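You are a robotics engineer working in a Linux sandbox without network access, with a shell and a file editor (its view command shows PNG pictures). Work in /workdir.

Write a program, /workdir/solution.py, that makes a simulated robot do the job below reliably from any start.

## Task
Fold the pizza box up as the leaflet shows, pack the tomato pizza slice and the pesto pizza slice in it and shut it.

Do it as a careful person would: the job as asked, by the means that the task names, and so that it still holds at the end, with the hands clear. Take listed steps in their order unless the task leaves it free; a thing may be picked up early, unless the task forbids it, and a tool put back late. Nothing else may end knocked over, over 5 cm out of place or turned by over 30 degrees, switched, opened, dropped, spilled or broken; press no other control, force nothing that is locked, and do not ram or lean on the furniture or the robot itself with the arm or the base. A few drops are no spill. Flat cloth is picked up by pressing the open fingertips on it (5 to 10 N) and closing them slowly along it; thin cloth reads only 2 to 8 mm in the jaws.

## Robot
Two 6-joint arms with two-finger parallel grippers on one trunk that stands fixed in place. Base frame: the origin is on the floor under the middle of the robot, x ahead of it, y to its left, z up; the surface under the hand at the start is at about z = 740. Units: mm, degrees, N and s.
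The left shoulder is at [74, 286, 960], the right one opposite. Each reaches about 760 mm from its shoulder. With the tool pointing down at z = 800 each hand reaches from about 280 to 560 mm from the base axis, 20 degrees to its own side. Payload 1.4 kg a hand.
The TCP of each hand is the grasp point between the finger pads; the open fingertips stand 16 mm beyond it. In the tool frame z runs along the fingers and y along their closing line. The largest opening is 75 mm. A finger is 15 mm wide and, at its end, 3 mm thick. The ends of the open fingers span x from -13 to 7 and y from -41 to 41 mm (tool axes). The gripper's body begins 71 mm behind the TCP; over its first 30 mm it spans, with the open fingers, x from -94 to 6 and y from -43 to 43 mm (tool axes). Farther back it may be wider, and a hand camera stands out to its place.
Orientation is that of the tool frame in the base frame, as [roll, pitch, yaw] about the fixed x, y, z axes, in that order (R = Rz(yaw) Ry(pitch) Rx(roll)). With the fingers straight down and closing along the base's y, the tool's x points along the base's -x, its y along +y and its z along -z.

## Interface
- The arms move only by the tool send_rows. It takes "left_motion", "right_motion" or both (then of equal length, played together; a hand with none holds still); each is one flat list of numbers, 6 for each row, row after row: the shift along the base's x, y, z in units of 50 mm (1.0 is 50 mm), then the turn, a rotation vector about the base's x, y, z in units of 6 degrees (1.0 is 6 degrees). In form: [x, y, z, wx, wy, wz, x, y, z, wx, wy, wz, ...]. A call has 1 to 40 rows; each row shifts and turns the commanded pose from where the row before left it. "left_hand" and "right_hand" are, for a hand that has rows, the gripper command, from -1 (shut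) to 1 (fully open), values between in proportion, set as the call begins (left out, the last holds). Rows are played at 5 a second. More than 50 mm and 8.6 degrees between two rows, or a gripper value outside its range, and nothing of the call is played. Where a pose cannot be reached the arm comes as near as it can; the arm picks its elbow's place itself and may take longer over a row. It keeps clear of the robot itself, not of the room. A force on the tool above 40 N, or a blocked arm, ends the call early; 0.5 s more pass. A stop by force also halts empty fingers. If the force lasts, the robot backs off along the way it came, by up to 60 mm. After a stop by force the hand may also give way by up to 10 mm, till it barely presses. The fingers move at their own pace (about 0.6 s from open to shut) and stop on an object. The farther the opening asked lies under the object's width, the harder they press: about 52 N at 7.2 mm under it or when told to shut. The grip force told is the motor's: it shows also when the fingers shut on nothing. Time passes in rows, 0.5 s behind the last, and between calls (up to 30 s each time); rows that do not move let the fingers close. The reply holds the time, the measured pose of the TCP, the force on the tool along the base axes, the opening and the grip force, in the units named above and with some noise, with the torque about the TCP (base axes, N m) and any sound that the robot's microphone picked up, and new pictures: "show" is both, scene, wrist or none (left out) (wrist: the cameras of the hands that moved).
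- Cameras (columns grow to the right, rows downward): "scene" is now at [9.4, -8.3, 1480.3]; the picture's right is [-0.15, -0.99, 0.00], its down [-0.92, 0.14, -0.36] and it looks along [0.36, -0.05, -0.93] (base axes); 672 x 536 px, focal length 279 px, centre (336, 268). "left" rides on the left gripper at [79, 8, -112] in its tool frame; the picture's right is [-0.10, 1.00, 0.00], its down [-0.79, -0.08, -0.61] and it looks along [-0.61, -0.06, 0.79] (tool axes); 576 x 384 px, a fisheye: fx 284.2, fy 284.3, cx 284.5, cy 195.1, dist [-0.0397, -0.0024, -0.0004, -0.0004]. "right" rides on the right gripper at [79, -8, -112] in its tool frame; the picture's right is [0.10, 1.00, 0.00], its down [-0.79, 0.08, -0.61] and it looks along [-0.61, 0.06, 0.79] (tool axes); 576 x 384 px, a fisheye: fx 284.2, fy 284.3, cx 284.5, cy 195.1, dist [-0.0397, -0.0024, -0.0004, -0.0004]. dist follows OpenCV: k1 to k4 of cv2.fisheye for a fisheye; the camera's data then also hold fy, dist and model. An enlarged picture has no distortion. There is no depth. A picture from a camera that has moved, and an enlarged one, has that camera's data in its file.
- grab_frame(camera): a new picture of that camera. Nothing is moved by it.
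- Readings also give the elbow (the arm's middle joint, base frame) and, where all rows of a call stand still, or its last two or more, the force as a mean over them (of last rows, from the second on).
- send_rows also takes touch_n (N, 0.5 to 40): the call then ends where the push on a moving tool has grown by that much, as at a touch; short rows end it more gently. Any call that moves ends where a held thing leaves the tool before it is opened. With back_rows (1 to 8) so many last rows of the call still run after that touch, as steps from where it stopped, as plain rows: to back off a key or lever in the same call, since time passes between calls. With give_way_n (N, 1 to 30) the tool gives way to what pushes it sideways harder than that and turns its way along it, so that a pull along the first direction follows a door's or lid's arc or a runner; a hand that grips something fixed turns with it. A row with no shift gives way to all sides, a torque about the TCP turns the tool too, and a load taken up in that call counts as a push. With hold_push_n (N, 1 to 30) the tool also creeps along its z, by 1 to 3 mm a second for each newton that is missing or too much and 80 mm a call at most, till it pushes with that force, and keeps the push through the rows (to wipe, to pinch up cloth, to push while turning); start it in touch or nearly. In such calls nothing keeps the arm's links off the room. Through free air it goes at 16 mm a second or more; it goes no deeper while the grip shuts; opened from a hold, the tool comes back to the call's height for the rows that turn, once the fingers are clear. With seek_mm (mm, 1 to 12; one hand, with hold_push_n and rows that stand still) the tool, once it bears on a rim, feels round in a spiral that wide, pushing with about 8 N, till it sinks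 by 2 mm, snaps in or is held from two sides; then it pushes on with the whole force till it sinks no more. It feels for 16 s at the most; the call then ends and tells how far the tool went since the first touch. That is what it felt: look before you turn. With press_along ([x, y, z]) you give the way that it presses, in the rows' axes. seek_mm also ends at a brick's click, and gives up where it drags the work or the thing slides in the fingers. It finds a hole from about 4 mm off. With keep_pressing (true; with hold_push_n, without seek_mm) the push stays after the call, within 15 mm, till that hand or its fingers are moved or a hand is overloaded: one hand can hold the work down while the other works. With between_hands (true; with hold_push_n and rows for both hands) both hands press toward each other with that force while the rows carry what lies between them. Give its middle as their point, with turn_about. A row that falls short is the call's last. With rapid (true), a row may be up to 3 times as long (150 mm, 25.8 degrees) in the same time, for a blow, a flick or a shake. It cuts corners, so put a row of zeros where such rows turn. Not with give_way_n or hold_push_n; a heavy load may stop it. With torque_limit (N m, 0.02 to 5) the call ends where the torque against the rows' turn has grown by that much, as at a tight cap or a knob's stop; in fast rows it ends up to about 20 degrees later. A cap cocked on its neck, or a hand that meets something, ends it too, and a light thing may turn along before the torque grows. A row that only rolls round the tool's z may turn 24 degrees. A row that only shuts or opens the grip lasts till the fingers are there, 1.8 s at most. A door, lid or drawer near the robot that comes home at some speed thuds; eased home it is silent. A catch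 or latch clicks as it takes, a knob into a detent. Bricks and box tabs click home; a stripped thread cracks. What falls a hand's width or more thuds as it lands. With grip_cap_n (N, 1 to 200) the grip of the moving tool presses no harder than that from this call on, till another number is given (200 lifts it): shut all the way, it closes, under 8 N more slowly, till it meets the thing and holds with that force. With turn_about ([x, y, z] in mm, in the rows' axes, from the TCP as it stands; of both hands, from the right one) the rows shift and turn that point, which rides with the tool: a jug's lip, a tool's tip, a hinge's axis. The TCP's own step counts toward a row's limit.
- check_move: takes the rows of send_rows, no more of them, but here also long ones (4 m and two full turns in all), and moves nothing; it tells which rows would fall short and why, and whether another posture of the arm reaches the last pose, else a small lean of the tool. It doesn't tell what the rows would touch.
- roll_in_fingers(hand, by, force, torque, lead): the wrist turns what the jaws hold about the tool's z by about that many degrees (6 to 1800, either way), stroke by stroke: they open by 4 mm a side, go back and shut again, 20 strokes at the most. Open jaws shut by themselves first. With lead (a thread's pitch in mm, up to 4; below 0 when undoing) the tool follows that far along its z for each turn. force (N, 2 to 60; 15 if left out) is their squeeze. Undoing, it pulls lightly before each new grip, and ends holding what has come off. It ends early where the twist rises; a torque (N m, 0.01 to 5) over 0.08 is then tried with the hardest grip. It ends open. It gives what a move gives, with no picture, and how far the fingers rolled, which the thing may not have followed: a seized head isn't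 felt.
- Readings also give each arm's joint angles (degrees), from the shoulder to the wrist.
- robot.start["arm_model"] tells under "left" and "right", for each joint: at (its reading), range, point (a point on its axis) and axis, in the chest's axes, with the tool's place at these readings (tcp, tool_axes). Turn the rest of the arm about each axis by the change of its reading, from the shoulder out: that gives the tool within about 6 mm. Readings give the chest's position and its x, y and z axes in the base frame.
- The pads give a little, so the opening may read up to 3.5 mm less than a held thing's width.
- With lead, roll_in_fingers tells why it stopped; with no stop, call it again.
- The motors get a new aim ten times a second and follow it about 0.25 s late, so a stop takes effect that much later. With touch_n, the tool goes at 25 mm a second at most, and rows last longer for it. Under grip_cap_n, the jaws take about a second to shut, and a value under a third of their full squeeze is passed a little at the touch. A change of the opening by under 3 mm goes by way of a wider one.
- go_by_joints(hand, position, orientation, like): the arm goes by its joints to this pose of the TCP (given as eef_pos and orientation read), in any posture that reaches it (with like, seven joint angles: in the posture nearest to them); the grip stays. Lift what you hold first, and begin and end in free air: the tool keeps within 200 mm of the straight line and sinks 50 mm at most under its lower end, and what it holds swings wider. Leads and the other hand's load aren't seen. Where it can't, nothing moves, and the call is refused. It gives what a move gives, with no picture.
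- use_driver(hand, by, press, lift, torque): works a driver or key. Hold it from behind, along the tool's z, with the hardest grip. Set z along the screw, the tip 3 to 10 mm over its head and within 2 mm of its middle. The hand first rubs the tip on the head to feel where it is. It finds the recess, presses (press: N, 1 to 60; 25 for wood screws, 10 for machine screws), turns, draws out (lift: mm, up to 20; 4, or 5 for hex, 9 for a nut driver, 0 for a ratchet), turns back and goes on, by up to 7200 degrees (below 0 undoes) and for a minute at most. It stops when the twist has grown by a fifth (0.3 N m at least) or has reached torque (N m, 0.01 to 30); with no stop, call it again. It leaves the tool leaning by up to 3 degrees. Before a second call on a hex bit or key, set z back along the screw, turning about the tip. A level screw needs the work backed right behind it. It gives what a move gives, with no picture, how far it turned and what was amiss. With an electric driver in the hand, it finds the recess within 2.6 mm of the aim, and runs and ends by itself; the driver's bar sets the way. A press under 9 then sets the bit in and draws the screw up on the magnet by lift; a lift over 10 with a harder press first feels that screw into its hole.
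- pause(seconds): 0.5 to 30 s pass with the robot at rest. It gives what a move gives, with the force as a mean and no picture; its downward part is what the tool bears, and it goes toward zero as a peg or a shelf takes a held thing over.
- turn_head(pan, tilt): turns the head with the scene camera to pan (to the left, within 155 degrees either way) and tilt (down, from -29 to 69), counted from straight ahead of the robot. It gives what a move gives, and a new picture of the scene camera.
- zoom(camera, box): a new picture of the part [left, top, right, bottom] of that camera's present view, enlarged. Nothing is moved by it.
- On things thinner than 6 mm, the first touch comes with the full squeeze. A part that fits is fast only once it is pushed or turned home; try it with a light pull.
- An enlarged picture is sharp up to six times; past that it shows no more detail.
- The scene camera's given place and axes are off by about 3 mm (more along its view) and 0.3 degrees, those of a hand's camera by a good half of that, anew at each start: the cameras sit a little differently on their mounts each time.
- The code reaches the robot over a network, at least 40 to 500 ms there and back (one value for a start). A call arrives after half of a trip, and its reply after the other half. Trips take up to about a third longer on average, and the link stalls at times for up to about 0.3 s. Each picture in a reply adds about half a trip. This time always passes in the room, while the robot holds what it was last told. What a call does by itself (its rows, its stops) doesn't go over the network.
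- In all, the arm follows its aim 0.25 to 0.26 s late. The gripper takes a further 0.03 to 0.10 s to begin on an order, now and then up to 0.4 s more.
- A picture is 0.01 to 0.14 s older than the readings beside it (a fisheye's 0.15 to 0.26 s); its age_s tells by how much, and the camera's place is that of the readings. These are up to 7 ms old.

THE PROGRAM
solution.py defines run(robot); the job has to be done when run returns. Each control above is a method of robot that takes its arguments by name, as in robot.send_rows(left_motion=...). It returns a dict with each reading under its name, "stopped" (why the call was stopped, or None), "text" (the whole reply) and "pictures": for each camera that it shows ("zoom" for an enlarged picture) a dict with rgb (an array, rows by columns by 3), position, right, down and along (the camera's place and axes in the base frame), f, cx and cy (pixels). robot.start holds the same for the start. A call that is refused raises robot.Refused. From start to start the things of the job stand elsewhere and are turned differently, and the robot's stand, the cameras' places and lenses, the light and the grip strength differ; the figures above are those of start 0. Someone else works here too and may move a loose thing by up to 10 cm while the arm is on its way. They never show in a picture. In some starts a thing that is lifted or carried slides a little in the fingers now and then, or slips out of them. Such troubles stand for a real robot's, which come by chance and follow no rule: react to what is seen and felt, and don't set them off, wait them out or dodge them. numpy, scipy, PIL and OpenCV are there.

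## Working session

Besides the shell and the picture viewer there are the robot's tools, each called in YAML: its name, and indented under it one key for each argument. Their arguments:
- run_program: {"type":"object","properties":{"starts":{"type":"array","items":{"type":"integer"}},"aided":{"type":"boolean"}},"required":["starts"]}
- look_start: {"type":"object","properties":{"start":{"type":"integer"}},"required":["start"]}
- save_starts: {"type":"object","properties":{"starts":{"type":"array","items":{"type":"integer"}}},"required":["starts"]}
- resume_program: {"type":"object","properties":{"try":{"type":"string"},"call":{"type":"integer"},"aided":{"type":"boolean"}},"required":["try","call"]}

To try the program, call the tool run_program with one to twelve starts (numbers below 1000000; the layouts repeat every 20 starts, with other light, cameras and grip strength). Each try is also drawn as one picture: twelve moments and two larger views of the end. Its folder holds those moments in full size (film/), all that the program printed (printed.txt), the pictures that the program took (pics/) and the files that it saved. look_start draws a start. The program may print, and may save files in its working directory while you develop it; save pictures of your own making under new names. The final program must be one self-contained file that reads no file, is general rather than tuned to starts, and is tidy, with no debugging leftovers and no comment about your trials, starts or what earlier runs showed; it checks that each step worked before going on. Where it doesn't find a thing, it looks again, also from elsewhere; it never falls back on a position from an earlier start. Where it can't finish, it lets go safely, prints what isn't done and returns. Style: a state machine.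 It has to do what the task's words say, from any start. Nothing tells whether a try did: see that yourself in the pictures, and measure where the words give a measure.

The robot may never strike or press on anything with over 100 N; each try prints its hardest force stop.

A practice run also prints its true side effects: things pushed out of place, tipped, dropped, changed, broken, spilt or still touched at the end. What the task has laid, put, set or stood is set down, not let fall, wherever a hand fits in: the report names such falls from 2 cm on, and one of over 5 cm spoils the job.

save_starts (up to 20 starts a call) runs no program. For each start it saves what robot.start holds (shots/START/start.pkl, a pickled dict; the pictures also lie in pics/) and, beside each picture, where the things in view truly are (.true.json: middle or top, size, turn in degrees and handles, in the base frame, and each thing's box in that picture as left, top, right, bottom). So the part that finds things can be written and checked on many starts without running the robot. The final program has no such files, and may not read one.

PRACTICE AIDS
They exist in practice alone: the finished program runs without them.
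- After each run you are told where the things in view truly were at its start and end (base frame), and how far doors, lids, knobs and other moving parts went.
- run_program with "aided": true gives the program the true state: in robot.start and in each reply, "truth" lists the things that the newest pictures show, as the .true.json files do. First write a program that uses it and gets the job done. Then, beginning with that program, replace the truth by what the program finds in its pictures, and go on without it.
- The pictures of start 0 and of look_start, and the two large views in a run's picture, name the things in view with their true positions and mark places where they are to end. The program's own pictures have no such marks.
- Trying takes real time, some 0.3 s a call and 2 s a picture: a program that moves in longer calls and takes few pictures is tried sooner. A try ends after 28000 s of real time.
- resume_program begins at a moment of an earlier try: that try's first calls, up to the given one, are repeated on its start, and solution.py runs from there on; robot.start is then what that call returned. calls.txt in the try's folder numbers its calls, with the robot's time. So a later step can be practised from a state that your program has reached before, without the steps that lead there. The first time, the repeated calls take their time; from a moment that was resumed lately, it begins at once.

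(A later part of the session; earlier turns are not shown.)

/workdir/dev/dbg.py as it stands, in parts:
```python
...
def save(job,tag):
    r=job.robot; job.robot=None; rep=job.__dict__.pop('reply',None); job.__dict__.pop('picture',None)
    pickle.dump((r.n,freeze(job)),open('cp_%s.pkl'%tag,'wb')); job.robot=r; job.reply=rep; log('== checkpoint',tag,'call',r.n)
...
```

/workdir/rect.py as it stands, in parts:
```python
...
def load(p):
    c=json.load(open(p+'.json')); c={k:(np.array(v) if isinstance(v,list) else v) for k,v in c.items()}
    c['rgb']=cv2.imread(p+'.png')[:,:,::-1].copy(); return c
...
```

run_program:
  starts: [0,1,2,3,4,5,7,8,9,10]
  aided: true

```text
start 0: the program ran to its end; ended at 30 s after 18 calls; force stops 0; side effects: none; picture: runs/067_start0/film.png
truly, at the start (base frame, mm): pizza box middle [281.0, 36.0, 741.0], turned 28.0 degrees; tomato pizza slice middle [362.0, -205.0, 763.0], turned 177.0 degrees; pizza box inside top [280.0, 37.0, 743.0], turned 28.0 degrees; pesto pizza slice middle [352.0, -305.0, 763.0], turned 170.0 degrees; serving board middle [357.0, -255.0, 746.0], turned 174.0 degrees; pizza box left side middle [192.0, -11.0, 741.0], turned to 0.0 degrees (shut 90.0, open 0.0); pizza box back wall middle [232.0, 129.0, 741.0], turned to -0.0 degrees (shut 90.0, open 0.0); pizza box right side middle [369.0, 82.0, 741.0], turned to 0.0 degrees (shut 90.0, open 0.0); pizza box front wall middle [329.0, -57.0, 741.0], turned to -0.0 degrees (shut 90.0, open 0.0); pizza box left back ear middle [144.0, 82.0, 741.0], turned to 0.0 degrees (shut 90.0, open 0.0); pizza box wall top middle [339.0, -77.0, 741.0], turned to 0.0 degrees (shut 90.0, open 0.0); pizza box right back ear middle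 [321.0, 175.0, 741.0], turned to 0.0 degrees (shut 90.0, open 0.0); pizza box left front ear middle [241.0, -104.0, 741.0], turned to 0.0 degrees (shut 90.0, open 0.0); pizza box right front ear middle [418.0, -12.0, 741.0], turned to 0.0 degrees (shut 90.0, open 0.0); pizza box inner wall middle [349.0, -96.0, 741.0], turned to 0.0 degrees (shut 90.0, open 0.0); pizza box lid middle [185.0, 218.0, 741.0], turned to 0.0 degrees (shut 90.0, open 0.0)
truly, at the end (base frame, mm): pizza box middle [281.0, 36.0, 741.0], turned 28.0 degrees; tomato pizza slice middle [362.0, -205.0, 763.0], turned 177.0 degrees; pizza box inside top [280.0, 37.0, 743.0], turned 28.0 degrees; pesto pizza slice middle [353.0, -309.0, 763.0], turned 170.0 degrees; serving board middle [357.0, -255.0, 746.0], turned 174.0 degrees; pizza box inner wall middle [349.0, -96.0, 741.0], turned to 0.0 degrees (shut 90.0, open 0.0); pizza box wall top middle [339.0, -77.0, 741.0], turned to 0.0 degrees (shut 90.0, open 0.0); pizza box left front ear middle [241.0, -104.0, 741.0], turned to 0.0 degrees (shut 90.0, open 0.0); pizza box front wall middle [329.0, -57.0, 741.0], turned to -0.0 degrees (shut 90.0, open 0.0); pizza box right front ear middle [418.0, -12.0, 741.0], turned to 0.0 degrees (shut 90.0, open 0.0); pizza box lid flap middle [141.0, 302.0, 741.0], turned to 0.0 degrees (shut 90.0, open 0.0); pizza box right lid wing middle [265.0, 262.0, 741.0], turned to 0.0 degrees (shut 90.0, open 0.0); pizza box left side middle [192.0, -11.0, 741.0], turned to 0.0 degrees (shut 90.0, open 0.0); pizza box lid middle [185.0, 218.0, 741.0], turned to 0.0 degrees (shut 90.0, open 0.0); pizza box right side middle [369.0, 82.0, 741.0], turned to 0.0 degrees (shut 90.0, open 0.0); pizza box right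 back ear middle [321.0, 175.0, 741.0], turned to 0.0 degrees (shut 90.0, open 0.0)
truly, parts that move: pizza box left side turns from 90 (shut) to 0 (open) degrees: 0 at the start, 0 to 0 on the way, 0 at the end; pizza box back wall turns from 90 (shut) to 0 (open) degrees: -0 at the start, -0 to -0 on the way, -0 at the end; pizza box right side turns from 90 (shut) to 0 (open) degrees: 0 at the start, 0 to 0 on the way, 0 at the end; pizza box front wall turns from 90 (shut) to 0 (open) degrees: -0 at the start, -0 to -0 on the way, -0 at the end; pizza box left back ear turns from 90 (shut) to 0 (open) degrees: 0 at the start, 0 to 0 on the way, 0 at the end; pizza box wall top turns from 90 (shut) to 0 (open) degrees: 0 at the start, 0 to 0 on the way, 0 at the end; pizza box right back ear turns from 90 (shut) to 0 (open) degrees: 0 at the start, 0 to 0 on the way, 0 at the end; pizza box left front ear turns from 90 (shut) to 0 (open) degrees: 0 at the start, 0 to 0 on the way, 0 at the end

start 1: the program ran to its end; ended at 35 s after 18 calls; force stops 0; side effects: none; picture: runs/067_start1/film.png
truly, at the start (base frame, mm): pizza box middle [470.0, 170.0, 741.0], turned 14.0 degrees; tomato pizza slice middle [509.0, -116.0, 763.0], turned 141.0 degrees; pizza box inside top [470.0, 171.0, 743.0], turned 14.0 degrees; pesto pizza slice middle [442.0, -190.0, 763.0], turned 134.0 degrees; pizza box left side middle [373.0, 146.0, 741.0], turned to 0.0 degrees (shut 90.0, open 0.0); pizza box left back ear middle [348.0, 247.0, 741.0], turned to 0.0 degrees (shut 90.0, open 0.0); pizza box back wall middle [445.0, 272.0, 741.0], turned to -0.0 degrees (shut 90.0, open 0.0); pizza box left front ear middle [398.0, 43.0, 741.0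], turned to 0.0 degrees (shut 90.0, open 0.0); pizza box left lid wing middle [332.0, 350.0, 741.0], turned to 0.0 degrees (shut 90.0, open 0.0); pizza box front wall middle [495.0, 67.0, 741.0], turned to -0.0 degrees (shut 90.0, open 0.0); pizza box lid middle [421.0, 369.0, 741.0], turned to 0.0 degrees (shut 90.0, open 0.0); pizza box wall top middle [500.0, 46.0, 741.0], turned to 0.0 degrees (shut 90.0, open 0.0); pizza box right side middle [567.0, 193.0, 741.0], turned to 0.0 degrees (shut 90.0, open 0.0); pizza box right back ear middle [542.0, 295.0, 741.0], turned to 0.0 degrees (shut 90.0, open 0.0); pizza box inner wall middle [505.0, 25.0, 741.0], turned to 0.0 degrees (shut 90.0, open 0.0); pizza box right lid wing middle [509.0, 393.0, 741.0], turned to 0.0 degrees (shut 90.0, open 0.0)
truly, at the end (base frame, mm): pizza box middle [470.0, 170.0, 741.0], turned 14.0 degrees; tomato pizza slice middle [509.0, -116.0, 763.0], turned 141.0 degrees; pizza box inside top [470.0, 171.0, 743.0], turned 14.0 degrees; pesto pizza slice middle [443.0, -189.0, 763.0], turned 134.0 degrees; serving board middle [476.0, -153.0, 746.0], turned 138.0 degrees; pizza box inner wall middle [505.0, 25.0, 741.0], turned to 0.0 degrees (shut 90.0, open 0.0); pizza box left front ear middle [398.0, 43.0, 741.0], turned to 0.0 degrees (shut 90.0, open 0.0); pizza box wall top middle [500.0, 46.0, 741.0], turned to 0.0 degrees (shut 90.0, open 0.0); pizza box front wall middle [495.0, 67.0, 741.0], turned to -0.0 degrees (shut 90.0, open 0.0); pizza box lid flap middle [399.0, 462.0, 741.0], turned to 0.0 degrees (shut 90.0, open 0.0); pizza box left lid wing middle [332.0, 350.0, 741.0], turned to 0.0 degrees (shut 90.0, open 0.0); pizza box lid middle [421.0, 369.0, 741.0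], turned to 0.0 degrees (shut 90.0, open 0.0); pizza box right front ear middle [592.0, 90.0, 741.0], turned to 0.0 degrees (shut 90.0, open 0.0); pizza box left side middle [373.0, 146.0, 741.0], turned to 0.0 degrees (shut 90.0, open 0.0); pizza box left back ear middle [348.0, 247.0, 741.0], turned to 0.0 degrees (shut 90.0, open 0.0); pizza box right lid wing middle [509.0, 393.0, 741.0], turned to 0.0 degrees (shut 90.0, open 0.0)
truly, parts that move: pizza box left side turns from 90 (shut) to 0 (open) degrees: 0 at the start, 0 to 0 on the way, 0 at the end; pizza box left back ear turns from 90 (shut) to 0 (open) degrees: 0 at the start, 0 to 0 on the way, 0 at the end; pizza box back wall turns from 90 (shut) to 0 (open) degrees: -0 at the start, -0 to -0 on the way, -0 at the end; pizza box left front ear turns from 90 (shut) to 0 (open) degrees: 0 at the start, 0 to 0 on the way, 0 at the end; pizza box left lid wing turns from 90 (shut) to 0 (open) degrees: 0 at the start, 0 to 0 on the way, 0 at the end; pizza box front wall turns from 90 (shut) to 0 (open) degrees: -0 at the start, -0 to -0 on the way, -0 at the end; pizza box lid turns from 90 (shut) to 0 (open) degrees: 0 at the start, 0 to 0 on the way, 0 at the end; pizza box wall top turns from 90 (shut) to 0 (open) degrees: 0 at the start, 0 to 0 on the way, 0 at the end

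start 2: the program ran to its end; ended at 32 s after 18 calls; force stops 0; side effects: none; picture: runs/067_start2/film.png
truly, at the start (base frame, mm): pizza box middle [384.0, 166.0, 741.0], turned 21.0 degrees; tomato pizza slice middle [326.0, -122.0, 763.0], turned 117.0 degrees; pizza box inside top [383.0, 168.0, 743.0], turned 21.0 degrees; pesto pizza slice middle [234.0, -162.0, 763.0], turned 110.0 degrees; serving board middle [280.0, -142.0, 746.0], turned 114.0 degrees; pizza box back wall middle [347.0, 265.0, 741.0], turned to -0.0 degrees (shut 90.0, open 0.0); pizza box left side middle [290.0, 131.0, 741.0], turned to 0.0 degrees (shut 90.0, open 0.0); pizza box left back ear middle [254.0, 229.0, 741.0], turned to 0.0 degrees (shut 90.0, open 0.0); pizza box left front ear middle [327.0, 32.0, 741.0], turned to 0.0 degrees (shut 90.0, open 0.0); pizza box right side middle [478.0, 201.0, 741.0], turned to 0.0 degrees (shut 90.0, open 0.0); pizza box right back ear middle [441.0, 299.0, 741.0], turned to 0.0 degrees (shut 90.0, open 0.0); pizza box front wall middle [421.0, 67.0, 741.0], turned to -0.0 degrees (shut 90.0, open 0.0); pizza box lid middle [312.0, 358.0, 741.0], turned to 0.0 degrees (shut 90.0, open 0.0); pizza box wall top middle [428.0, 47.0, 741.0], turned to 0.0 degrees (shut 90.0, open 0.0); pizza box inner wall middle [436.0, 27.0, 741.0], turned to 0.0 degrees (shut 90.0, open 0.0); pizza box left lid wing middle [226.0, 329.0, 741.0], turned to 0.0 degrees (shut 90.0, open 0.0)
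truly, at the end (base frame, mm): pizza box middle [384.0, 166.0, 741.0], turned 21.0 degrees; tomato pizza slice middle [326.0, -122.0, 763.0], turned 117.0 degrees; pizza box inside top [383.0, 168.0, 743.0], turned 21.0 degrees; pesto pizza slice middle [240.0, -162.0, 763.0], turned 108.0 degrees; serving board middle [280.0, -142.0, 746.0], turned 114.0 degrees; pizza box left front ear middle [327.0, 32.0, 741.0], turned to 0.0 degrees (shut 90.0, open 0.0); pizza box lid flap middle [278.0, 448.0, 741.0], turned to 0.0 degrees (shut 90.0, open 0.0); pizza box inner wall middle [436.0, 27.0, 741.0], turned to 0.0 degrees (shut 90.0, open 0.0); pizza box wall top middle [428.0, 47.0, 741.0], turned to 0.0 degrees (shut 90.0, open 0.0); pizza box lid middle [312.0, 358.0, 741.0], turned to 0.0 degrees (shut 90.0, open 0.0); pizza box front wall middle [421.0, 67.0, 741.0], turned to -0.0 degrees (shut 90.0, open 0.0); pizza box left lid wing middle [226.0, 329.0, 741.0], turned to 0.0 degrees (shut 90.0, open 0.0); pizza box left side middle [290.0, 131.0, 741.0], turned to 0.0 degrees (shut 90.0, open 0.0); pizza box right lid wing middle [396.0, 393.0, 741.0], turned to 0.0 degrees (shut 90.0, open 0.0); pizza box back wall middle [347.0, 265.0, 741.0], turned to -0.0 degrees (shut 90.0, open 0.0); pizza box left back ear middle [254.0, 229.0, 741.0], turned to 0.0 degrees (shut 90.0, open 0.0)
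truly, parts that move: pizza box back wall turns from 90 (shut) to 0 (open) degrees: -0 at the start, -0 to -0 on the way, -0 at the end; pizza box left side turns from 90 (shut) to 0 (open) degrees: 0 at the start, 0 to 0 on the way, 0 at the end; pizza box left back ear turns from 90 (shut) to 0 (open) degrees: 0 at the start, 0 to 0 on the way, 0 at the end; pizza box left front ear turns from 90 (shut) to 0 (open) degrees: 0 at the start, 0 to 0 on the way, 0 at the end; pizza box right side turns from 90 (shut) to 0 (open) degrees: 0 at the start, 0 to 0 on the way, 0 at the end; pizza box right back ear turns from 90 (shut) to 0 (open) degrees: 0 at the start, 0 to 0 on the way, 0 at the end; pizza box front wall turns from 90 (shut) to 0 (open) degrees: -0 at the start, -0 to -0 on the way, -0 at the end; pizza box lid turns from 90 (shut) to 0 (open) degrees: 0 at the start, 0 to 0 on the way, 0 at the end

start 3: the program ran to its end; ended at 41 s after 19 calls; force stops 0; side effects: none; picture: runs/067_start3/film.png
truly, at the start (base frame, mm): pizza box middle [326.0, 73.0, 741.0], turned 32.0 degrees; tomato pizza slice middle [554.0, -265.0, 763.0], turned 76.0 degrees; pizza box inside top [325.0, 75.0, 743.0], turned 32.0 degrees; pesto pizza slice middle [458.0, -235.0, 763.0], turned 69.0 degrees; pizza box left side middle [242.0, 20.0, 741.0], turned to 0.0 degrees (shut 90.0, open 0.0); pizza box left back ear middle [186.0, 108.0, 741.0], turned to 0.0 degrees (shut 90.0, open 0.0); pizza box back wall middle [270.0, 162.0, 741.0], turned to -0.0 degrees (shut 90.0, open 0.0); pizza box left front ear middle [298.0, -70.0, 741.0], turned to 0.0 degrees (shut 90.0, open 0.0); pizza box front wall middle [382.0, -16.0,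 741.0], turned to -0.0 degrees (shut 90.0, open 0.0); pizza box right side middle [411.0, 126.0, 741.0], turned to 0.0 degrees (shut 90.0, open 0.0); pizza box wall top middle [394.0, -35.0, 741.0], turned to 0.0 degrees (shut 90.0, open 0.0); pizza box right back ear middle [355.0, 215.0, 741.0], turned to 0.0 degrees (shut 90.0, open 0.0); pizza box inner wall middle [406.0, -53.0, 741.0], turned to 0.0 degrees (shut 90.0, open 0.0); pizza box left lid wing middle [139.0, 201.0, 741.0], turned to 0.0 degrees (shut 90.0, open 0.0); pizza box lid middle [217.0, 247.0, 741.0], turned to 0.0 degrees (shut 90.0, open 0.0); pizza box right front ear middle [467.0, 37.0, 741.0], turned to 0.0 degrees (shut 90.0, open 0.0)
truly, at the end (base frame, mm): pizza box middle [326.0, 73.0, 741.0], turned 32.0 degrees; tomato pizza slice middle [554.0, -265.0, 763.0], turned 76.0 degrees; pizza box inside top [325.0, 75.0, 743.0], turned 32.0 degrees; pesto pizza slice middle [462.0, -235.0, 763.0], turned 69.0 degrees; serving board middle [506.0, -250.0, 746.0], turned 73.0 degrees; pizza box inner wall middle [406.0, -53.0, 741.0], turned to 0.0 degrees (shut 90.0, open 0.0); pizza box wall top middle [394.0, -35.0, 741.0], turned to 0.0 degrees (shut 90.0, open 0.0); pizza box front wall middle [382.0, -16.0, 741.0], turned to -0.0 degrees (shut 90.0, open 0.0); pizza box left front ear middle [298.0, -70.0, 741.0], turned to 0.0 degrees (shut 90.0, open 0.0); pizza box right front ear middle [467.0, 37.0, 741.0], turned to 0.0 degrees (shut 90.0, open 0.0); pizza box lid flap middle [166.0, 328.0, 741.0], turned to 0.0 degrees (shut 90.0, open 0.0); pizza box right lid wing middle [293.0, 297.0, 741.0], turned to 0.0 degrees (shut 90.0, open 0.0); pizza box lid middle [217.0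, 247.0, 741.0], turned to 0.0 degrees (shut 90.0, open 0.0); pizza box left side middle [242.0, 20.0, 741.0], turned to 0.0 degrees (shut 90.0, open 0.0); pizza box right side middle [411.0, 126.0, 741.0], turned to 0.0 degrees (shut 90.0, open 0.0); pizza box right back ear middle [355.0, 215.0, 741.0], turned to 0.0 degrees (shut 90.0, open 0.0)
truly, parts that move: pizza box left side turns from 90 (shut) to 0 (open) degrees: 0 at the start, 0 to 0 on the way, 0 at the end; pizza box left back ear turns from 90 (shut) to 0 (open) degrees: 0 at the start, 0 to 0 on the way, 0 at the end; pizza box back wall turns from 90 (shut) to 0 (open) degrees: -0 at the start, -0 to -0 on the way, -0 at the end; pizza box left front ear turns from 90 (shut) to 0 (open) degrees: 0 at the start, 0 to 0 on the way, 0 at the end; pizza box front wall turns from 90 (shut) to 0 (open) degrees: -0 at the start, -0 to -0 on the way, -0 at the end; pizza box right side turns from 90 (shut) to 0 (open) degrees: 0 at the start, 0 to 0 on the way, 0 at the end; pizza box wall top turns from 90 (shut) to 0 (open) degrees: 0 at the start, 0 to 0 on the way, 0 at the end; pizza box right back ear turns from 90 (shut) to 0 (open) degrees: 0 at the start, 0 to 0 on the way, 0 at the end

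start 4: the program ran to its end; ended at 30 s after 18 calls; force stops 0; side effects: none; picture: runs/067_start4/film.png
truly, at the start (base frame, mm): pizza box middle [445.0, 216.0, 741.0], turned 2.0 degrees; tomato pizza slice middle [338.0, -87.0, 763.0], turned -154.0 degrees; pizza box inside top [444.0, 218.0, 743.0], turned 2.0 degrees; pesto pizza slice middle [377.0, -179.0, 763.0], turned -161.0 degrees; pizza box left front ear middle [348.0, 107.0, 741.0], turned to 0.0 degrees (shut 90.0, open 0.0); pizza box left side middle [344.0, 213.0, 741.0], turned to 0.0 degrees (shut 90.0, open 0.0); pizza box front wall middle [448.0, 111.0, 741.0], turned to -0.0 degrees (shut 90.0, open 0.0); pizza box wall top middle [448.0, 89.0, 741.0], turned to 0.0 degrees (shut 90.0, open 0.0); pizza box inner wall middle [449.0, 68.0, 741.0], turned to 0.0 degrees (shut 90.0, open 0.0); pizza box left back ear middle [342.0, 318.0, 741.0], turned to 0.0 degrees (shut 90.0, open 0.0); slim beaker middle [450.0, -640.0, 796.0], turned -90.0 degrees; beaker ring middle [307.0, -689.0, 748.0], turned -82.0 degrees; pizza box back wall middle [441.0, 322.0, 741.0], turned to -0.0 degrees (shut 90.0, open 0.0); pizza box right front ear middle [548.0, 114.0, 741.0], turned to 0.0 degrees (shut 90.0, open 0.0); pizza box right side middle [545.0, 219.0, 741.0], turned to 0.0 degrees (shut 90.0, open 0.0); serving board middle [358.0, -133.0, 746.0], turned -157.0 degrees
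truly, at the end (base frame, mm): pizza box middle [445.0, 216.0, 741.0], turned 2.0 degrees; tomato pizza slice middle [338.0, -87.0, 763.0], turned -154.0 degrees; pizza box inside top [444.0, 218.0, 743.0], turned 2.0 degrees; pesto pizza slice middle [380.0, -182.0, 763.0], turned -162.0 degrees; serving board middle [358.0, -133.0, 746.0], turned -157.0 degrees; pizza box inner wall middle [449.0, 68.0, 741.0], turned to 0.0 degrees (shut 90.0, open 0.0); pizza box left lid wing middle [347.0, 421.0, 741.0], turned to 0.0 degrees (shut 90.0, open 0.0); pizza box wall top middle [448.0, 89.0, 741.0], turned to 0.0 degrees (shut 90.0, open 0.0); pizza box left front ear middle [348.0, 107.0, 741.0], turned to 0.0 degrees (shut 90.0, open 0.0); pizza box front wall middle [448.0, 111.0, 741.0], turned to -0.0 degrees (shut 90.0, open 0.0); pizza box lid flap middle [435.0, 517.0, 741.0], turned to 0.0 degrees (shut 90.0, open 0.0); pizza box left back ear middle [342.0, 318.0, 741.0], turned to 0.0 degrees (shut 90.0, open 0.0); pizza box lid middle [438.0, 422.0, 741.0], turned to 0.0 degrees (shut 90.0, open 0.0); pizza box right front ear middle [548.0, 114.0, 741.0], turned to 0.0 degrees (shut 90.0, open 0.0); pizza box back wall middle [441.0, 322.0, 741.0], turned to -0.0 degrees (shut 90.0, open 0.0); pizza box right lid wing middle [529.0, 427.0, 741.0], turned to 0.0 degrees (shut 90.0, open 0.0)
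truly, parts that move: pizza box left front ear turns from 90 (shut) to 0 (open) degrees: 0 at the start, 0 to 0 on the way, 0 at the end; pizza box left side turns from 90 (shut) to 0 (open) degrees: 0 at the start, 0 to 0 on the way, 0 at the end; pizza box front wall turns from 90 (shut) to 0 (open) degrees: -0 at the start, -0 to -0 on the way, -0 at the end; pizza box wall top turns from 90 (shut) to 0 (open) degrees: 0 at the start, 0 to 0 on the way, 0 at the end; pizza box inner wall turns from 90 (shut) to 0 (open) degrees: 0 at the start, 0 to 0 on the way, 0 at the end; pizza box left back ear turns from 90 (shut) to 0 (open) degrees: 0 at the start, 0 to 0 on the way, 0 at the end; pizza box back wall turns from 90 (shut) to 0 (open) degrees: -0 at the start, -0 to -0 on the way, -0 at the end; pizza box right front ear turns from 90 (shut) to 0 (open) degrees: 0 at the start, 0 to 0 on the way, 0 at the end

start 5: the program ran to its end; ended at 34 s after 18 calls; force stops 0; side effects: none; picture: runs/067_start5/film.png
truly, at the start (base frame, mm): pizza box middle [324.0, 276.0, 741.0], turned 33.0 degrees; tomato pizza slice middle [334.0, -157.0, 763.0], turned -57.0 degrees; pizza box inside top [323.0, 278.0, 743.0], turned 33.0 degrees; pesto pizza slice middle [421.0, -108.0, 763.0], turned -64.0 degrees; pizza box left front ear middle [299.0, 133.0, 741.0], turned to 0.0 degrees (shut 90.0, open 0.0); serving board middle [377.0, -133.0, 746.0], turned -60.0 degrees; pizza box right side middle [407.0, 332.0, 741.0], turned to 0.0 degrees (shut 90.0, open 0.0); pizza box back wall middle [266.0, 364.0, 741.0], turned to -0.0 degrees (shut 90.0, open 0.0); pizza box front wall middle [382.0, 189.0, 741.0], turned to -0.0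 degrees (shut 90.0, open 0.0); pizza box left side middle [240.0, 221.0, 741.0], turned to 0.0 degrees (shut 90.0, open 0.0); pizza box right back ear middle [349.0, 419.0, 741.0], turned to 0.0 degrees (shut 90.0, open 0.0); pizza box wall top middle [394.0, 170.0, 741.0], turned to 0.0 degrees (shut 90.0, open 0.0); pizza box inner wall middle [406.0, 152.0, 741.0], turned to 0.0 degrees (shut 90.0, open 0.0); pizza box right front ear middle [465.0, 243.0, 741.0], turned to 0.0 degrees (shut 90.0, open 0.0); pizza box left back ear middle [183.0, 309.0, 741.0], turned to 0.0 degrees (shut 90.0, open 0.0); pizza box lid middle [211.0, 448.0, 741.0], turned to 0.0 degrees (shut 90.0, open 0.0)
truly, at the end (base frame, mm): pizza box middle [324.0, 276.0, 741.0], turned 33.0 degrees; tomato pizza slice middle [334.0, -157.0, 763.0], turned -57.0 degrees; pizza box inside top [323.0, 278.0, 743.0], turned 33.0 degrees; pesto pizza slice middle [423.0, -107.0, 763.0], turned -65.0 degrees; serving board middle [377.0, -133.0, 746.0], turned -60.0 degrees; pizza box right lid wing middle [285.0, 500.0, 741.0], turned to 0.0 degrees (shut 90.0, open 0.0); pizza box lid middle [211.0, 448.0, 741.0], turned to 0.0 degrees (shut 90.0, open 0.0); pizza box lid flap middle [158.0, 527.0, 741.0], turned to 0.0 degrees (shut 90.0, open 0.0); pizza box back wall middle [266.0, 364.0, 741.0], turned to -0.0 degrees (shut 90.0, open 0.0); pizza box right back ear middle [349.0, 419.0, 741.0], turned to 0.0 degrees (shut 90.0, open 0.0); pizza box inner wall middle [406.0, 152.0, 741.0], turned to 0.0 degrees (shut 90.0, open 0.0); pizza box left lid wing middle [133.0, 400.0, 741.0], turned to 0.0 degrees (shut 90.0, open 0.0); pizza box left front ear middle [299.0, 133.0, 741.0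], turned to 0.0 degrees (shut 90.0, open 0.0); pizza box wall top middle [394.0, 170.0, 741.0], turned to 0.0 degrees (shut 90.0, open 0.0); pizza box left back ear middle [183.0, 309.0, 741.0], turned to 0.0 degrees (shut 90.0, open 0.0); pizza box front wall middle [382.0, 189.0, 741.0], turned to -0.0 degrees (shut 90.0, open 0.0)
truly, parts that move: pizza box left front ear turns from 90 (shut) to 0 (open) degrees: 0 at the start, 0 to 0 on the way, 0 at the end; pizza box right side turns from 90 (shut) to 0 (open) degrees: 0 at the start, 0 to 0 on the way, 0 at the end; pizza box back wall turns from 90 (shut) to 0 (open) degrees: -0 at the start, -0 to -0 on the way, -0 at the end; pizza box front wall turns from 90 (shut) to 0 (open) degrees: -0 at the start, -0 to -0 on the way, -0 at the end; pizza box left side turns from 90 (shut) to 0 (open) degrees: 0 at the start, 0 to 0 on the way, 0 at the end; pizza box right back ear turns from 90 (shut) to 0 (open) degrees: 0 at the start, 0 to 0 on the way, 0 at the end; pizza box wall top turns from 90 (shut) to 0 (open) degrees: 0 at the start, 0 to 0 on the way, 0 at the end; pizza box inner wall turns from 90 (shut) to 0 (open) degrees: 0 at the start, 0 to 0 on the way, 0 at the end

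start 7: the program ran to its end; ended at 28 s after 18 calls; force stops 0; side effects: none; picture: runs/067_start7/film.png
truly, at the start (base frame, mm): pizza box middle [251.0, 49.0, 741.0], turned -23.0 degrees; tomato pizza slice middle [309.0, -332.0, 763.0], turned 17.0 degrees; pizza box inside top [251.0, 51.0, 743.0], turned -23.0 degrees; pesto pizza slice middle [286.0, -235.0, 763.0], turned 10.0 degrees; serving board middle [297.0, -283.0, 746.0], turned 14.0 degrees; pizza box lid flap middle [367.0, 327.0, 741.0], turned to 0.0 degrees (shut 90.0, open 0.0); pizza box left lid wing middle [247.0, 276.0, 741.0], turned to 0.0 degrees (shut 90.0, open 0.0); pizza box lid middle [330.0, 238.0, 741.0], turned to 0.0 degrees (shut 90.0, open 0.0); pizza box right front ear middle [301.0, -87.0, 741.0], turned to 0.0 degrees (shut 90.0, open 0.0); pizza box right lid wing middle [415.0, 206.0, 741.0], turned to 0.0 degrees (shut 90.0, open 0.0); pizza box inner wall middle [193.0, -88.0, 741.0], turned to 0.0 degrees (shut 90.0, open 0.0); pizza box left back ear middle [199.0, 184.0, 741.0], turned to 0.0 degrees (shut 90.0, open 0.0); pizza box wall top middle [201.0, -68.0, 741.0], turned to 0.0 degrees (shut 90.0, open 0.0); pizza box back wall middle [291.0, 146.0, 741.0], turned to -0.0 degrees (shut 90.0, open 0.0); pizza box front wall middle [210.0, -48.0, 741.0], turned to -0.0 degrees (shut 90.0, open 0.0); pizza box right side middle [343.0, 10.0, 741.0], turned to 0.0 degrees (shut 90.0, open 0.0)
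truly, at the end (base frame, mm): pizza box middle [251.0, 49.0, 741.0], turned -23.0 degrees; tomato pizza slice middle [309.0, -332.0, 763.0], turned 17.0 degrees; pizza box inside top [251.0, 51.0, 743.0], turned -23.0 degrees; pesto pizza slice middle [286.0, -232.0, 763.0], turned 11.0 degrees; serving board middle [297.0, -283.0, 746.0], turned 14.0 degrees; pizza box right front ear middle [301.0, -87.0, 741.0], turned to 0.0 degrees (shut 90.0, open 0.0); pizza box inner wall middle [193.0, -88.0, 741.0], turned to 0.0 degrees (shut 90.0, open 0.0); pizza box wall top middle [201.0, -68.0, 741.0], turned to 0.0 degrees (shut 90.0, open 0.0); pizza box front wall middle [210.0, -48.0, 741.0], turned to -0.0 degrees (shut 90.0, open 0.0); pizza box right side middle [343.0, 10.0, 741.0], turned to 0.0 degrees (shut 90.0, open 0.0); pizza box lid flap middle [367.0, 327.0, 741.0], turned to 0.0 degrees (shut 90.0, open 0.0); pizza box left lid wing middle [247.0, 276.0, 741.0], turned to 0.0 degrees (shut 90.0, open 0.0); pizza box left side middle [158.0, 88.0, 741.0], turned to 0.0 degrees (shut 90.0, open 0.0); pizza box right back ear middle [383.0, 107.0, 741.0], turned to 0.0 degrees (shut 90.0, open 0.0); leaflet middle [566.0, 51.0, 873.0], turned -90.0 degrees; pizza box back wall middle [291.0, 146.0, 741.0], turned to -0.0 degrees (shut 90.0, open 0.0)
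truly, parts that move: pizza box lid flap turns from 90 (shut) to 0 (open) degrees: 0 at the start, 0 to 0 on the way, 0 at the end; pizza box left lid wing turns from 90 (shut) to 0 (open) degrees: 0 at the start, 0 to 0 on the way, 0 at the end; pizza box lid turns from 90 (shut) to 0 (open) degrees: 0 at the start, 0 to 0 on the way, 0 at the end; pizza box right front ear turns from 90 (shut) to 0 (open) degrees: 0 at the start, 0 to 0 on the way, 0 at the end; pizza box right lid wing turns from 90 (shut) to 0 (open) degrees: 0 at the start, 0 to 0 on the way, 0 at the end; pizza box inner wall turns from 90 (shut) to 0 (open) degrees: 0 at the start, 0 to 0 on the way, 0 at the end; pizza box left back ear turns from 90 (shut) to 0 (open) degrees: 0 at the start, 0 to 0 on the way, 0 at the end; pizza box wall top turns from 90 (shut) to 0 (open) degrees: 0 at the start, 0 to 0 on the way, 0 at the end

start 8: the program ran to its end; ended at 38 s after 18 calls; force stops 0; side effects: none; picture: runs/067_start8/film.png
truly, at the start (base frame, mm): pizza box middle [290.0, 194.0, 741.0], turned 49.0 degrees; tomato pizza slice middle [433.0, -151.0, 763.0], turned -104.0 degrees; pizza box inside top [289.0, 195.0, 743.0], turned 49.0 degrees; pesto pizza slice middle [529.0, -180.0, 763.0], turned -111.0 degrees; slim beaker middle [400.0, -690.0, 796.0], turned -90.0 degrees; pizza box left side middle [224.0, 118.0, 741.0], turned to 0.0 degrees (shut 90.0, open 0.0); pizza box front wall middle [369.0, 124.0, 741.0], turned to -0.0 degrees (shut 90.0, open 0.0); pizza box wall top middle [386.0, 110.0, 741.0], turned to 0.0 degrees (shut 90.0, open 0.0); pizza box left front ear middle [304.0, 49.0, 741.0], turned to 0.0 degrees (shut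 90.0, open 0.0); pizza box right side middle [356.0, 269.0, 741.0], turned to 0.0 degrees (shut 90.0, open 0.0); pizza box back wall middle [211.0, 263.0, 741.0], turned to -0.0 degrees (shut 90.0, open 0.0); pizza box inner wall middle [402.0, 96.0, 741.0], turned to 0.0 degrees (shut 90.0, open 0.0); pizza box left back ear middle [146.0, 188.0, 741.0], turned to 0.0 degrees (shut 90.0, open 0.0); pizza box right front ear middle [436.0, 199.0, 741.0], turned to 0.0 degrees (shut 90.0, open 0.0); pizza box right back ear middle [277.0, 338.0, 741.0], turned to 0.0 degrees (shut 90.0, open 0.0); beaker ring middle [257.0, -739.0, 748.0], turned -82.0 degrees
truly, at the end (base frame, mm): pizza box middle [290.0, 194.0, 741.0], turned 49.0 degrees; tomato pizza slice middle [433.0, -151.0, 763.0], turned -104.0 degrees; pizza box inside top [289.0, 195.0, 743.0], turned 49.0 degrees; pesto pizza slice middle [535.0, -182.0, 763.0], turned -110.0 degrees; serving board middle [481.0, -165.0, 746.0], turned -107.0 degrees; pizza box right lid wing middle [194.0, 399.0, 741.0], turned to 0.0 degrees (shut 90.0, open 0.0); pizza box right back ear middle [277.0, 338.0, 741.0], turned to 0.0 degrees (shut 90.0, open 0.0); pizza box lid middle [136.0, 329.0, 741.0], turned to -0.0 degrees (shut 90.0, open 0.0); pizza box lid flap middle [64.0, 392.0, 741.0], turned to 0.0 degrees (shut 90.0, open 0.0); pizza box inner wall middle [402.0, 96.0, 741.0], turned to 0.0 degrees (shut 90.0, open 0.0); pizza box left front ear middle [304.0, 49.0, 741.0], turned to 0.0 degrees (shut 90.0, open 0.0); pizza box back wall middle [211.0, 263.0, 741.0], turned to -0.0 degrees (shut 90.0, open 0.0); pizza box wall top middle [386.0, 110.0, 741.0], turned to 0.0 degrees (shut 90.0, open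 0.0); pizza box right side middle [356.0, 269.0, 741.0], turned to 0.0 degrees (shut 90.0, open 0.0); pizza box front wall middle [369.0, 124.0, 741.0], turned to -0.0 degrees (shut 90.0, open 0.0); pizza box left lid wing middle [74.0, 263.0, 741.0], turned to 0.0 degrees (shut 90.0, open 0.0)
truly, parts that move: pizza box left side turns from 90 (shut) to 0 (open) degrees: 0 at the start, 0 to 0 on the way, 0 at the end; pizza box front wall turns from 90 (shut) to 0 (open) degrees: -0 at the start, -0 to -0 on the way, -0 at the end; pizza box wall top turns from 90 (shut) to 0 (open) degrees: 0 at the start, 0 to 0 on the way, 0 at the end; pizza box left front ear turns from 90 (shut) to 0 (open) degrees: 0 at the start, 0 to 0 on the way, 0 at the end; pizza box right side turns from 90 (shut) to 0 (open) degrees: 0 at the start, 0 to 0 on the way, 0 at the end; pizza box back wall turns from 90 (shut) to 0 (open) degrees: -0 at the start, -0 to -0 on the way, -0 at the end; pizza box inner wall turns from 90 (shut) to 0 (open) degrees: 0 at the start, 0 to 0 on the way, 0 at the end; pizza box left back ear turns from 90 (shut) to 0 (open) degrees: 0 at the start, 0 to 0 on the way, 0 at the end

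start 9: the program ran to its end; ended at 30 s after 18 calls; force stops 0; side effects: none; picture: runs/067_start9/film.png
truly, at the start (base frame, mm): pizza box middle [283.0, 131.0, 741.0], turned 10.0 degrees; tomato pizza slice middle [291.0, -133.0, 763.0], turned -141.0 degrees; pizza box inside top [283.0, 132.0, 743.0], turned 10.0 degrees; pesto pizza slice middle [350.0, -214.0, 763.0], turned -148.0 degrees; serving board middle [320.0, -173.0, 746.0], turned -144.0 degrees; pizza box right side middle [382.0, 148.0, 741.0], turned to 0.0 degrees (shut 90.0, open 0.0); pizza box back wall middle [265.0, 235.0, 741.0], turned to -0.0 degrees (shut 90.0, open 0.0); pizza box front wall middle [301.0, 27.0, 741.0], turned to -0.0 degrees (shut 90.0, open 0.0); pizza box left side middle [184.0, 114.0, 741.0], turned to 0.0 degrees (shut 90.0, open 0.0); pizza box right back ear middle [364.0, 251.0, 741.0], turned to 0.0 degrees (shut 90.0, open 0.0); pizza box inner wall middle [309.0, -16.0, 741.0], turned to 0.0 degrees (shut 90.0, open 0.0); pizza box wall top middle [305.0, 6.0, 741.0], turned to 0.0 degrees (shut 90.0, open 0.0); pizza box right front ear middle [400.0, 44.0, 741.0], turned to 0.0 degrees (shut 90.0, open 0.0); pizza box left back ear middle [167.0, 217.0, 741.0], turned to 0.0 degrees (shut 90.0, open 0.0); pizza box left front ear middle [203.0, 9.0, 741.0], turned to 0.0 degrees (shut 90.0, open 0.0); pizza box lid middle [248.0, 333.0, 741.0], turned to 0.0 degrees (shut 90.0, open 0.0)
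truly, at the end (base frame, mm): pizza box middle [283.0, 131.0, 741.0], turned 10.0 degrees; tomato pizza slice middle [291.0, -133.0, 763.0], turned -141.0 degrees; pizza box inside top [283.0, 132.0, 743.0], turned 10.0 degrees; pesto pizza slice middle [352.0, -214.0, 763.0], turned -149.0 degrees; serving board middle [320.0, -173.0, 746.0], turned -144.0 degrees; pizza box inner wall middle [309.0, -16.0, 741.0], turned to 0.0 degrees (shut 90.0, open 0.0); pizza box wall top middle [305.0, 6.0, 741.0], turned to 0.0 degrees (shut 90.0, open 0.0); pizza box lid flap middle [231.0, 427.0, 741.0], turned to 0.0 degrees (shut 90.0, open 0.0); pizza box front wall middle [301.0, 27.0, 741.0], turned to -0.0 degrees (shut 90.0, open 0.0); pizza box right front ear middle [400.0, 44.0, 741.0], turned to 0.0 degrees (shut 90.0, open 0.0); pizza box left front ear middle [203.0, 9.0, 741.0], turned to 0.0 degrees (shut 90.0, open 0.0); pizza box lid middle [248.0, 333.0, 741.0], turned to 0.0 degrees (shut 90.0, open 0.0); pizza box right lid wing middle [337.0, 351.0, 741.0], turned to 0.0 degrees (shut 90.0, open 0.0); pizza box left lid wing middle [158.0, 320.0, 741.0], turned to 0.0 degrees (shut 90.0, open 0.0); pizza box back wall middle [265.0, 235.0, 741.0], turned to -0.0 degrees (shut 90.0, open 0.0); pizza box right back ear middle [364.0, 251.0, 741.0], turned to 0.0 degrees (shut 90.0, open 0.0)
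truly, parts that move: pizza box right side turns from 90 (shut) to 0 (open) degrees: 0 at the start, 0 to 0 on the way, 0 at the end; pizza box back wall turns from 90 (shut) to 0 (open) degrees: -0 at the start, -0 to -0 on the way, -0 at the end; pizza box front wall turns from 90 (shut) to 0 (open) degrees: -0 at the start, -0 to -0 on the way, -0 at the end; pizza box left side turns from 90 (shut) to 0 (open) degrees: 0 at the start, 0 to 0 on the way, 0 at the end; pizza box right back ear turns from 90 (shut) to 0 (open) degrees: 0 at the start, 0 to 0 on the way, 0 at the end; pizza box inner wall turns from 90 (shut) to 0 (open) degrees: 0 at the start, 0 to 0 on the way, 0 at the end; pizza box wall top turns from 90 (shut) to 0 (open) degrees: 0 at the start, 0 to 0 on the way, 0 at the end; pizza box right front ear turns from 90 (shut) to 0 (open) degrees: 0 at the start, 0 to 0 on the way, 0 at the end

start 10: the program ran to its end; ended at 30 s after 18 calls; force stops 0; side effects: none; picture: runs/067_start10/film.png
truly, at the start (base frame, mm): pizza box middle [303.0, 47.0, 741.0], turned -16.0 degrees; tomato pizza slice middle [360.0, -261.0, 763.0], turned 93.0 degrees; pizza box inside top [304.0, 49.0, 743.0], turned -16.0 degrees; pesto pizza slice middle [260.0, -262.0, 763.0], turned 86.0 degrees; serving board middle [310.0, -261.0, 746.0], turned 90.0 degrees; pizza box back wall middle [332.0, 148.0, 741.0], turned to -0.0 degrees (shut 90.0, open 0.0); pizza box right side middle [400.0, 19.0, 741.0], turned to 0.0 degrees (shut 90.0, open 0.0); pizza box right back ear middle [428.0, 120.0, 741.0], turned to 0.0 degrees (shut 90.0, open 0.0); pizza box left side middle [207.0, 74.0, 741.0], turned to 0.0 degrees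 (shut 90.0, open 0.0); pizza box left back ear middle [236.0, 175.0, 741.0], turned to 0.0 degrees (shut 90.0, open 0.0); pizza box inner wall middle [263.0, -96.0, 741.0], turned to 0.0 degrees (shut 90.0, open 0.0); pizza box right front ear middle [370.0, -82.0, 741.0], turned to 0.0 degrees (shut 90.0, open 0.0); pizza box front wall middle [274.0, -54.0, 741.0], turned to -0.0 degrees (shut 90.0, open 0.0); pizza box wall top middle [268.0, -75.0, 741.0], turned to 0.0 degrees (shut 90.0, open 0.0); pizza box lid middle [360.0, 244.0, 741.0], turned to 0.0 degrees (shut 90.0, open 0.0); pizza box right lid wing middle [448.0, 222.0, 741.0], turned to 0.0 degrees (shut 90.0, open 0.0)
truly, at the end (base frame, mm): pizza box middle [303.0, 47.0, 741.0], turned -16.0 degrees; tomato pizza slice middle [360.0, -261.0, 763.0], turned 93.0 degrees; pizza box inside top [304.0, 49.0, 743.0], turned -16.0 degrees; pesto pizza slice middle [264.0, -262.0, 763.0], turned 86.0 degrees; serving board middle [310.0, -261.0, 746.0], turned 90.0 degrees; pizza box inner wall middle [263.0, -96.0, 741.0], turned to 0.0 degrees (shut 90.0, open 0.0); pizza box wall top middle [268.0, -75.0, 741.0], turned to 0.0 degrees (shut 90.0, open 0.0); pizza box right front ear middle [370.0, -82.0, 741.0], turned to 0.0 degrees (shut 90.0, open 0.0); pizza box front wall middle [274.0, -54.0, 741.0], turned to -0.0 degrees (shut 90.0, open 0.0); pizza box left front ear middle [178.0, -27.0, 741.0], turned to 0.0 degrees (shut 90.0, open 0.0); pizza box right side middle [400.0, 19.0, 741.0], turned to 0.0 degrees (shut 90.0, open 0.0); pizza box lid flap middle [386.0, 336.0, 741.0], turned to 0.0 degrees (shut 90.0, open 0.0); pizza box left lid wing middle [273.0, 272.0, 741.0], turned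 to 0.0 degrees (shut 90.0, open 0.0); pizza box left side middle [207.0, 74.0, 741.0], turned to 0.0 degrees (shut 90.0, open 0.0); pizza box lid middle [360.0, 244.0, 741.0], turned to 0.0 degrees (shut 90.0, open 0.0); pizza box left back ear middle [236.0, 175.0, 741.0], turned to 0.0 degrees (shut 90.0, open 0.0)
truly, parts that move: pizza box back wall turns from 90 (shut) to 0 (open) degrees: -0 at the start, -0 to -0 on the way, -0 at the end; pizza box right side turns from 90 (shut) to 0 (open) degrees: 0 at the start, 0 to 0 on the way, 0 at the end; pizza box right back ear turns from 90 (shut) to 0 (open) degrees: 0 at the start, 0 to 0 on the way, 0 at the end; pizza box left side turns from 90 (shut) to 0 (open) degrees: 0 at the start, 0 to 0 on the way, 0 at the end; pizza box left back ear turns from 90 (shut) to 0 (open) degrees: 0 at the start, 0 to 0 on the way, 0 at the end; pizza box inner wall turns from 90 (shut) to 0 (open) degrees: 0 at the start, 0 to 0 on the way, 0 at the end; pizza box right front ear turns from 90 (shut) to 0 (open) degrees: 0 at the start, 0 to 0 on the way, 0 at the end; pizza box front wall turns from 90 (shut) to 0 (open) degrees: -0 at the start, -0 to -0 on the way, -0 at the end
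```

```bash
cd /workdir && for s in 0 1 2 3 4 5 7 8 9 10; do grep -v NOTE runs/067_start$s/log.txt | head -3 | tr '\n' ' ' | sed 's/pizza slice//g; s/serving board/b/; s/\.0\b//g' | cut -c1-220; echo; done; grep -h NOTE runs/067*/log.txt | cut -c1-150 | sort | uniq -c | head -5; sed -n 4,10p runs/067_start3/log.txt | cut -c1-140
python3 - <<'EOF'
import pickle,numpy as np,cv2
from PIL import Image
L=lambda s,t:list(pickle.load(open('/workdir/runs/067_start%d/v_%s.pkl'%(s,t),'rb'))['pictures'].values())[0]['rgb']
top=np.hstack([L(s,'scene')[60:460,48:624] for s in(0,7,2)])
mid=np.hstack([L(3,t) for t in('hover0','low1','held')])
Image.fromarray(np.vstack([top,mid])).save('/workdir/m.png')
EOF
```

```text
{'b': ([357, -255, 746], 174, [160, 200, 12])} tomato  10 (180, 0) pesto  10 (180, 0) 

{} tomato  8.5 (180, -15) pesto  10 (180, 0) 

{'b': ([280, -142, 746], 114, [160, 200, 12])} tomato  10 (180, 0) pesto  10 (180, 0) 

{'b': ([506, -250, 746], 73, [160, 200, 12])} tomato  10 (180, 0) pesto  10 (0, 0) 

{} tomato  10 (180, 0) pesto  10 (180, 0) 

{} tomato  10 (180, 0) pesto  10 (180, 0) 

{'b': ([297, -283, 746], 14, [160, 200, 12])} tomato  10 (0, 0) pesto  10 (0, 0) 

{'leaflet': ([616, 362, 873], -84, [420, 193, 265])} tomato  10 (180, 0) pesto  8.5 (180, -15) 

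{'b': ([320, -173, 746], -144, [160, 200, 12])} tomato  10 (180, 0) pesto  10 (180, 0) 

{'b': ([310, -261, 746], 90, [160, 200, 12])} tomato  10 (180, 0) pesto  10 (180, 0) 

     10   NOTE 1 taken
pesto pizza slice 10.0 (0, 0)
   down 13 in [-0.6 38.7  3.3] w 75.0 g 0.2 roll -0 F [-0.2 -0.2 -1.1] |2| T(326,73,0,32,0)  lag [0 0 0 0 0 0] 4mm
   grip 14 in [-1.6 29.2  1.3] w 53.0 g 9.6 roll -31 F [-0.  -0.   0.1] |1| T(326,73,0,32,0)  lag [0 0 0 0 0 0] 2mm
   up 15 in [-0.6 27.7 19.1] w 53.0 g 9.2 roll -12 F [0.2 0.1 2. ] |1| T(326,73,0,32,0)  lag [0 0 0 0 0 0] 5mm
{'name': 'pesto pizza slice', 'centre': [463.0, -235.0, 818.0], 'size': [125.0, 52.0, 22.0], 'yaw': 69.0, 'tilt': 1, 'foot_top_z': [807.0, 8
   down 17 in [-0.6 27.7  1.5] w 53.0 g 9.6 roll -20 F [-0.2 -0.3 -0.9] |1| T(326,73,0,32,0)  lag [0 0 0 0 0 0] 3mm
   open 18 in [-0.6 32.   1.4] w 61.8 g 0.0 roll -18 F [-0.2 -0.3 -0.9] |1| T(326,73,0,32,0)  lag [0 0 0 0 0 0] 3mm
```

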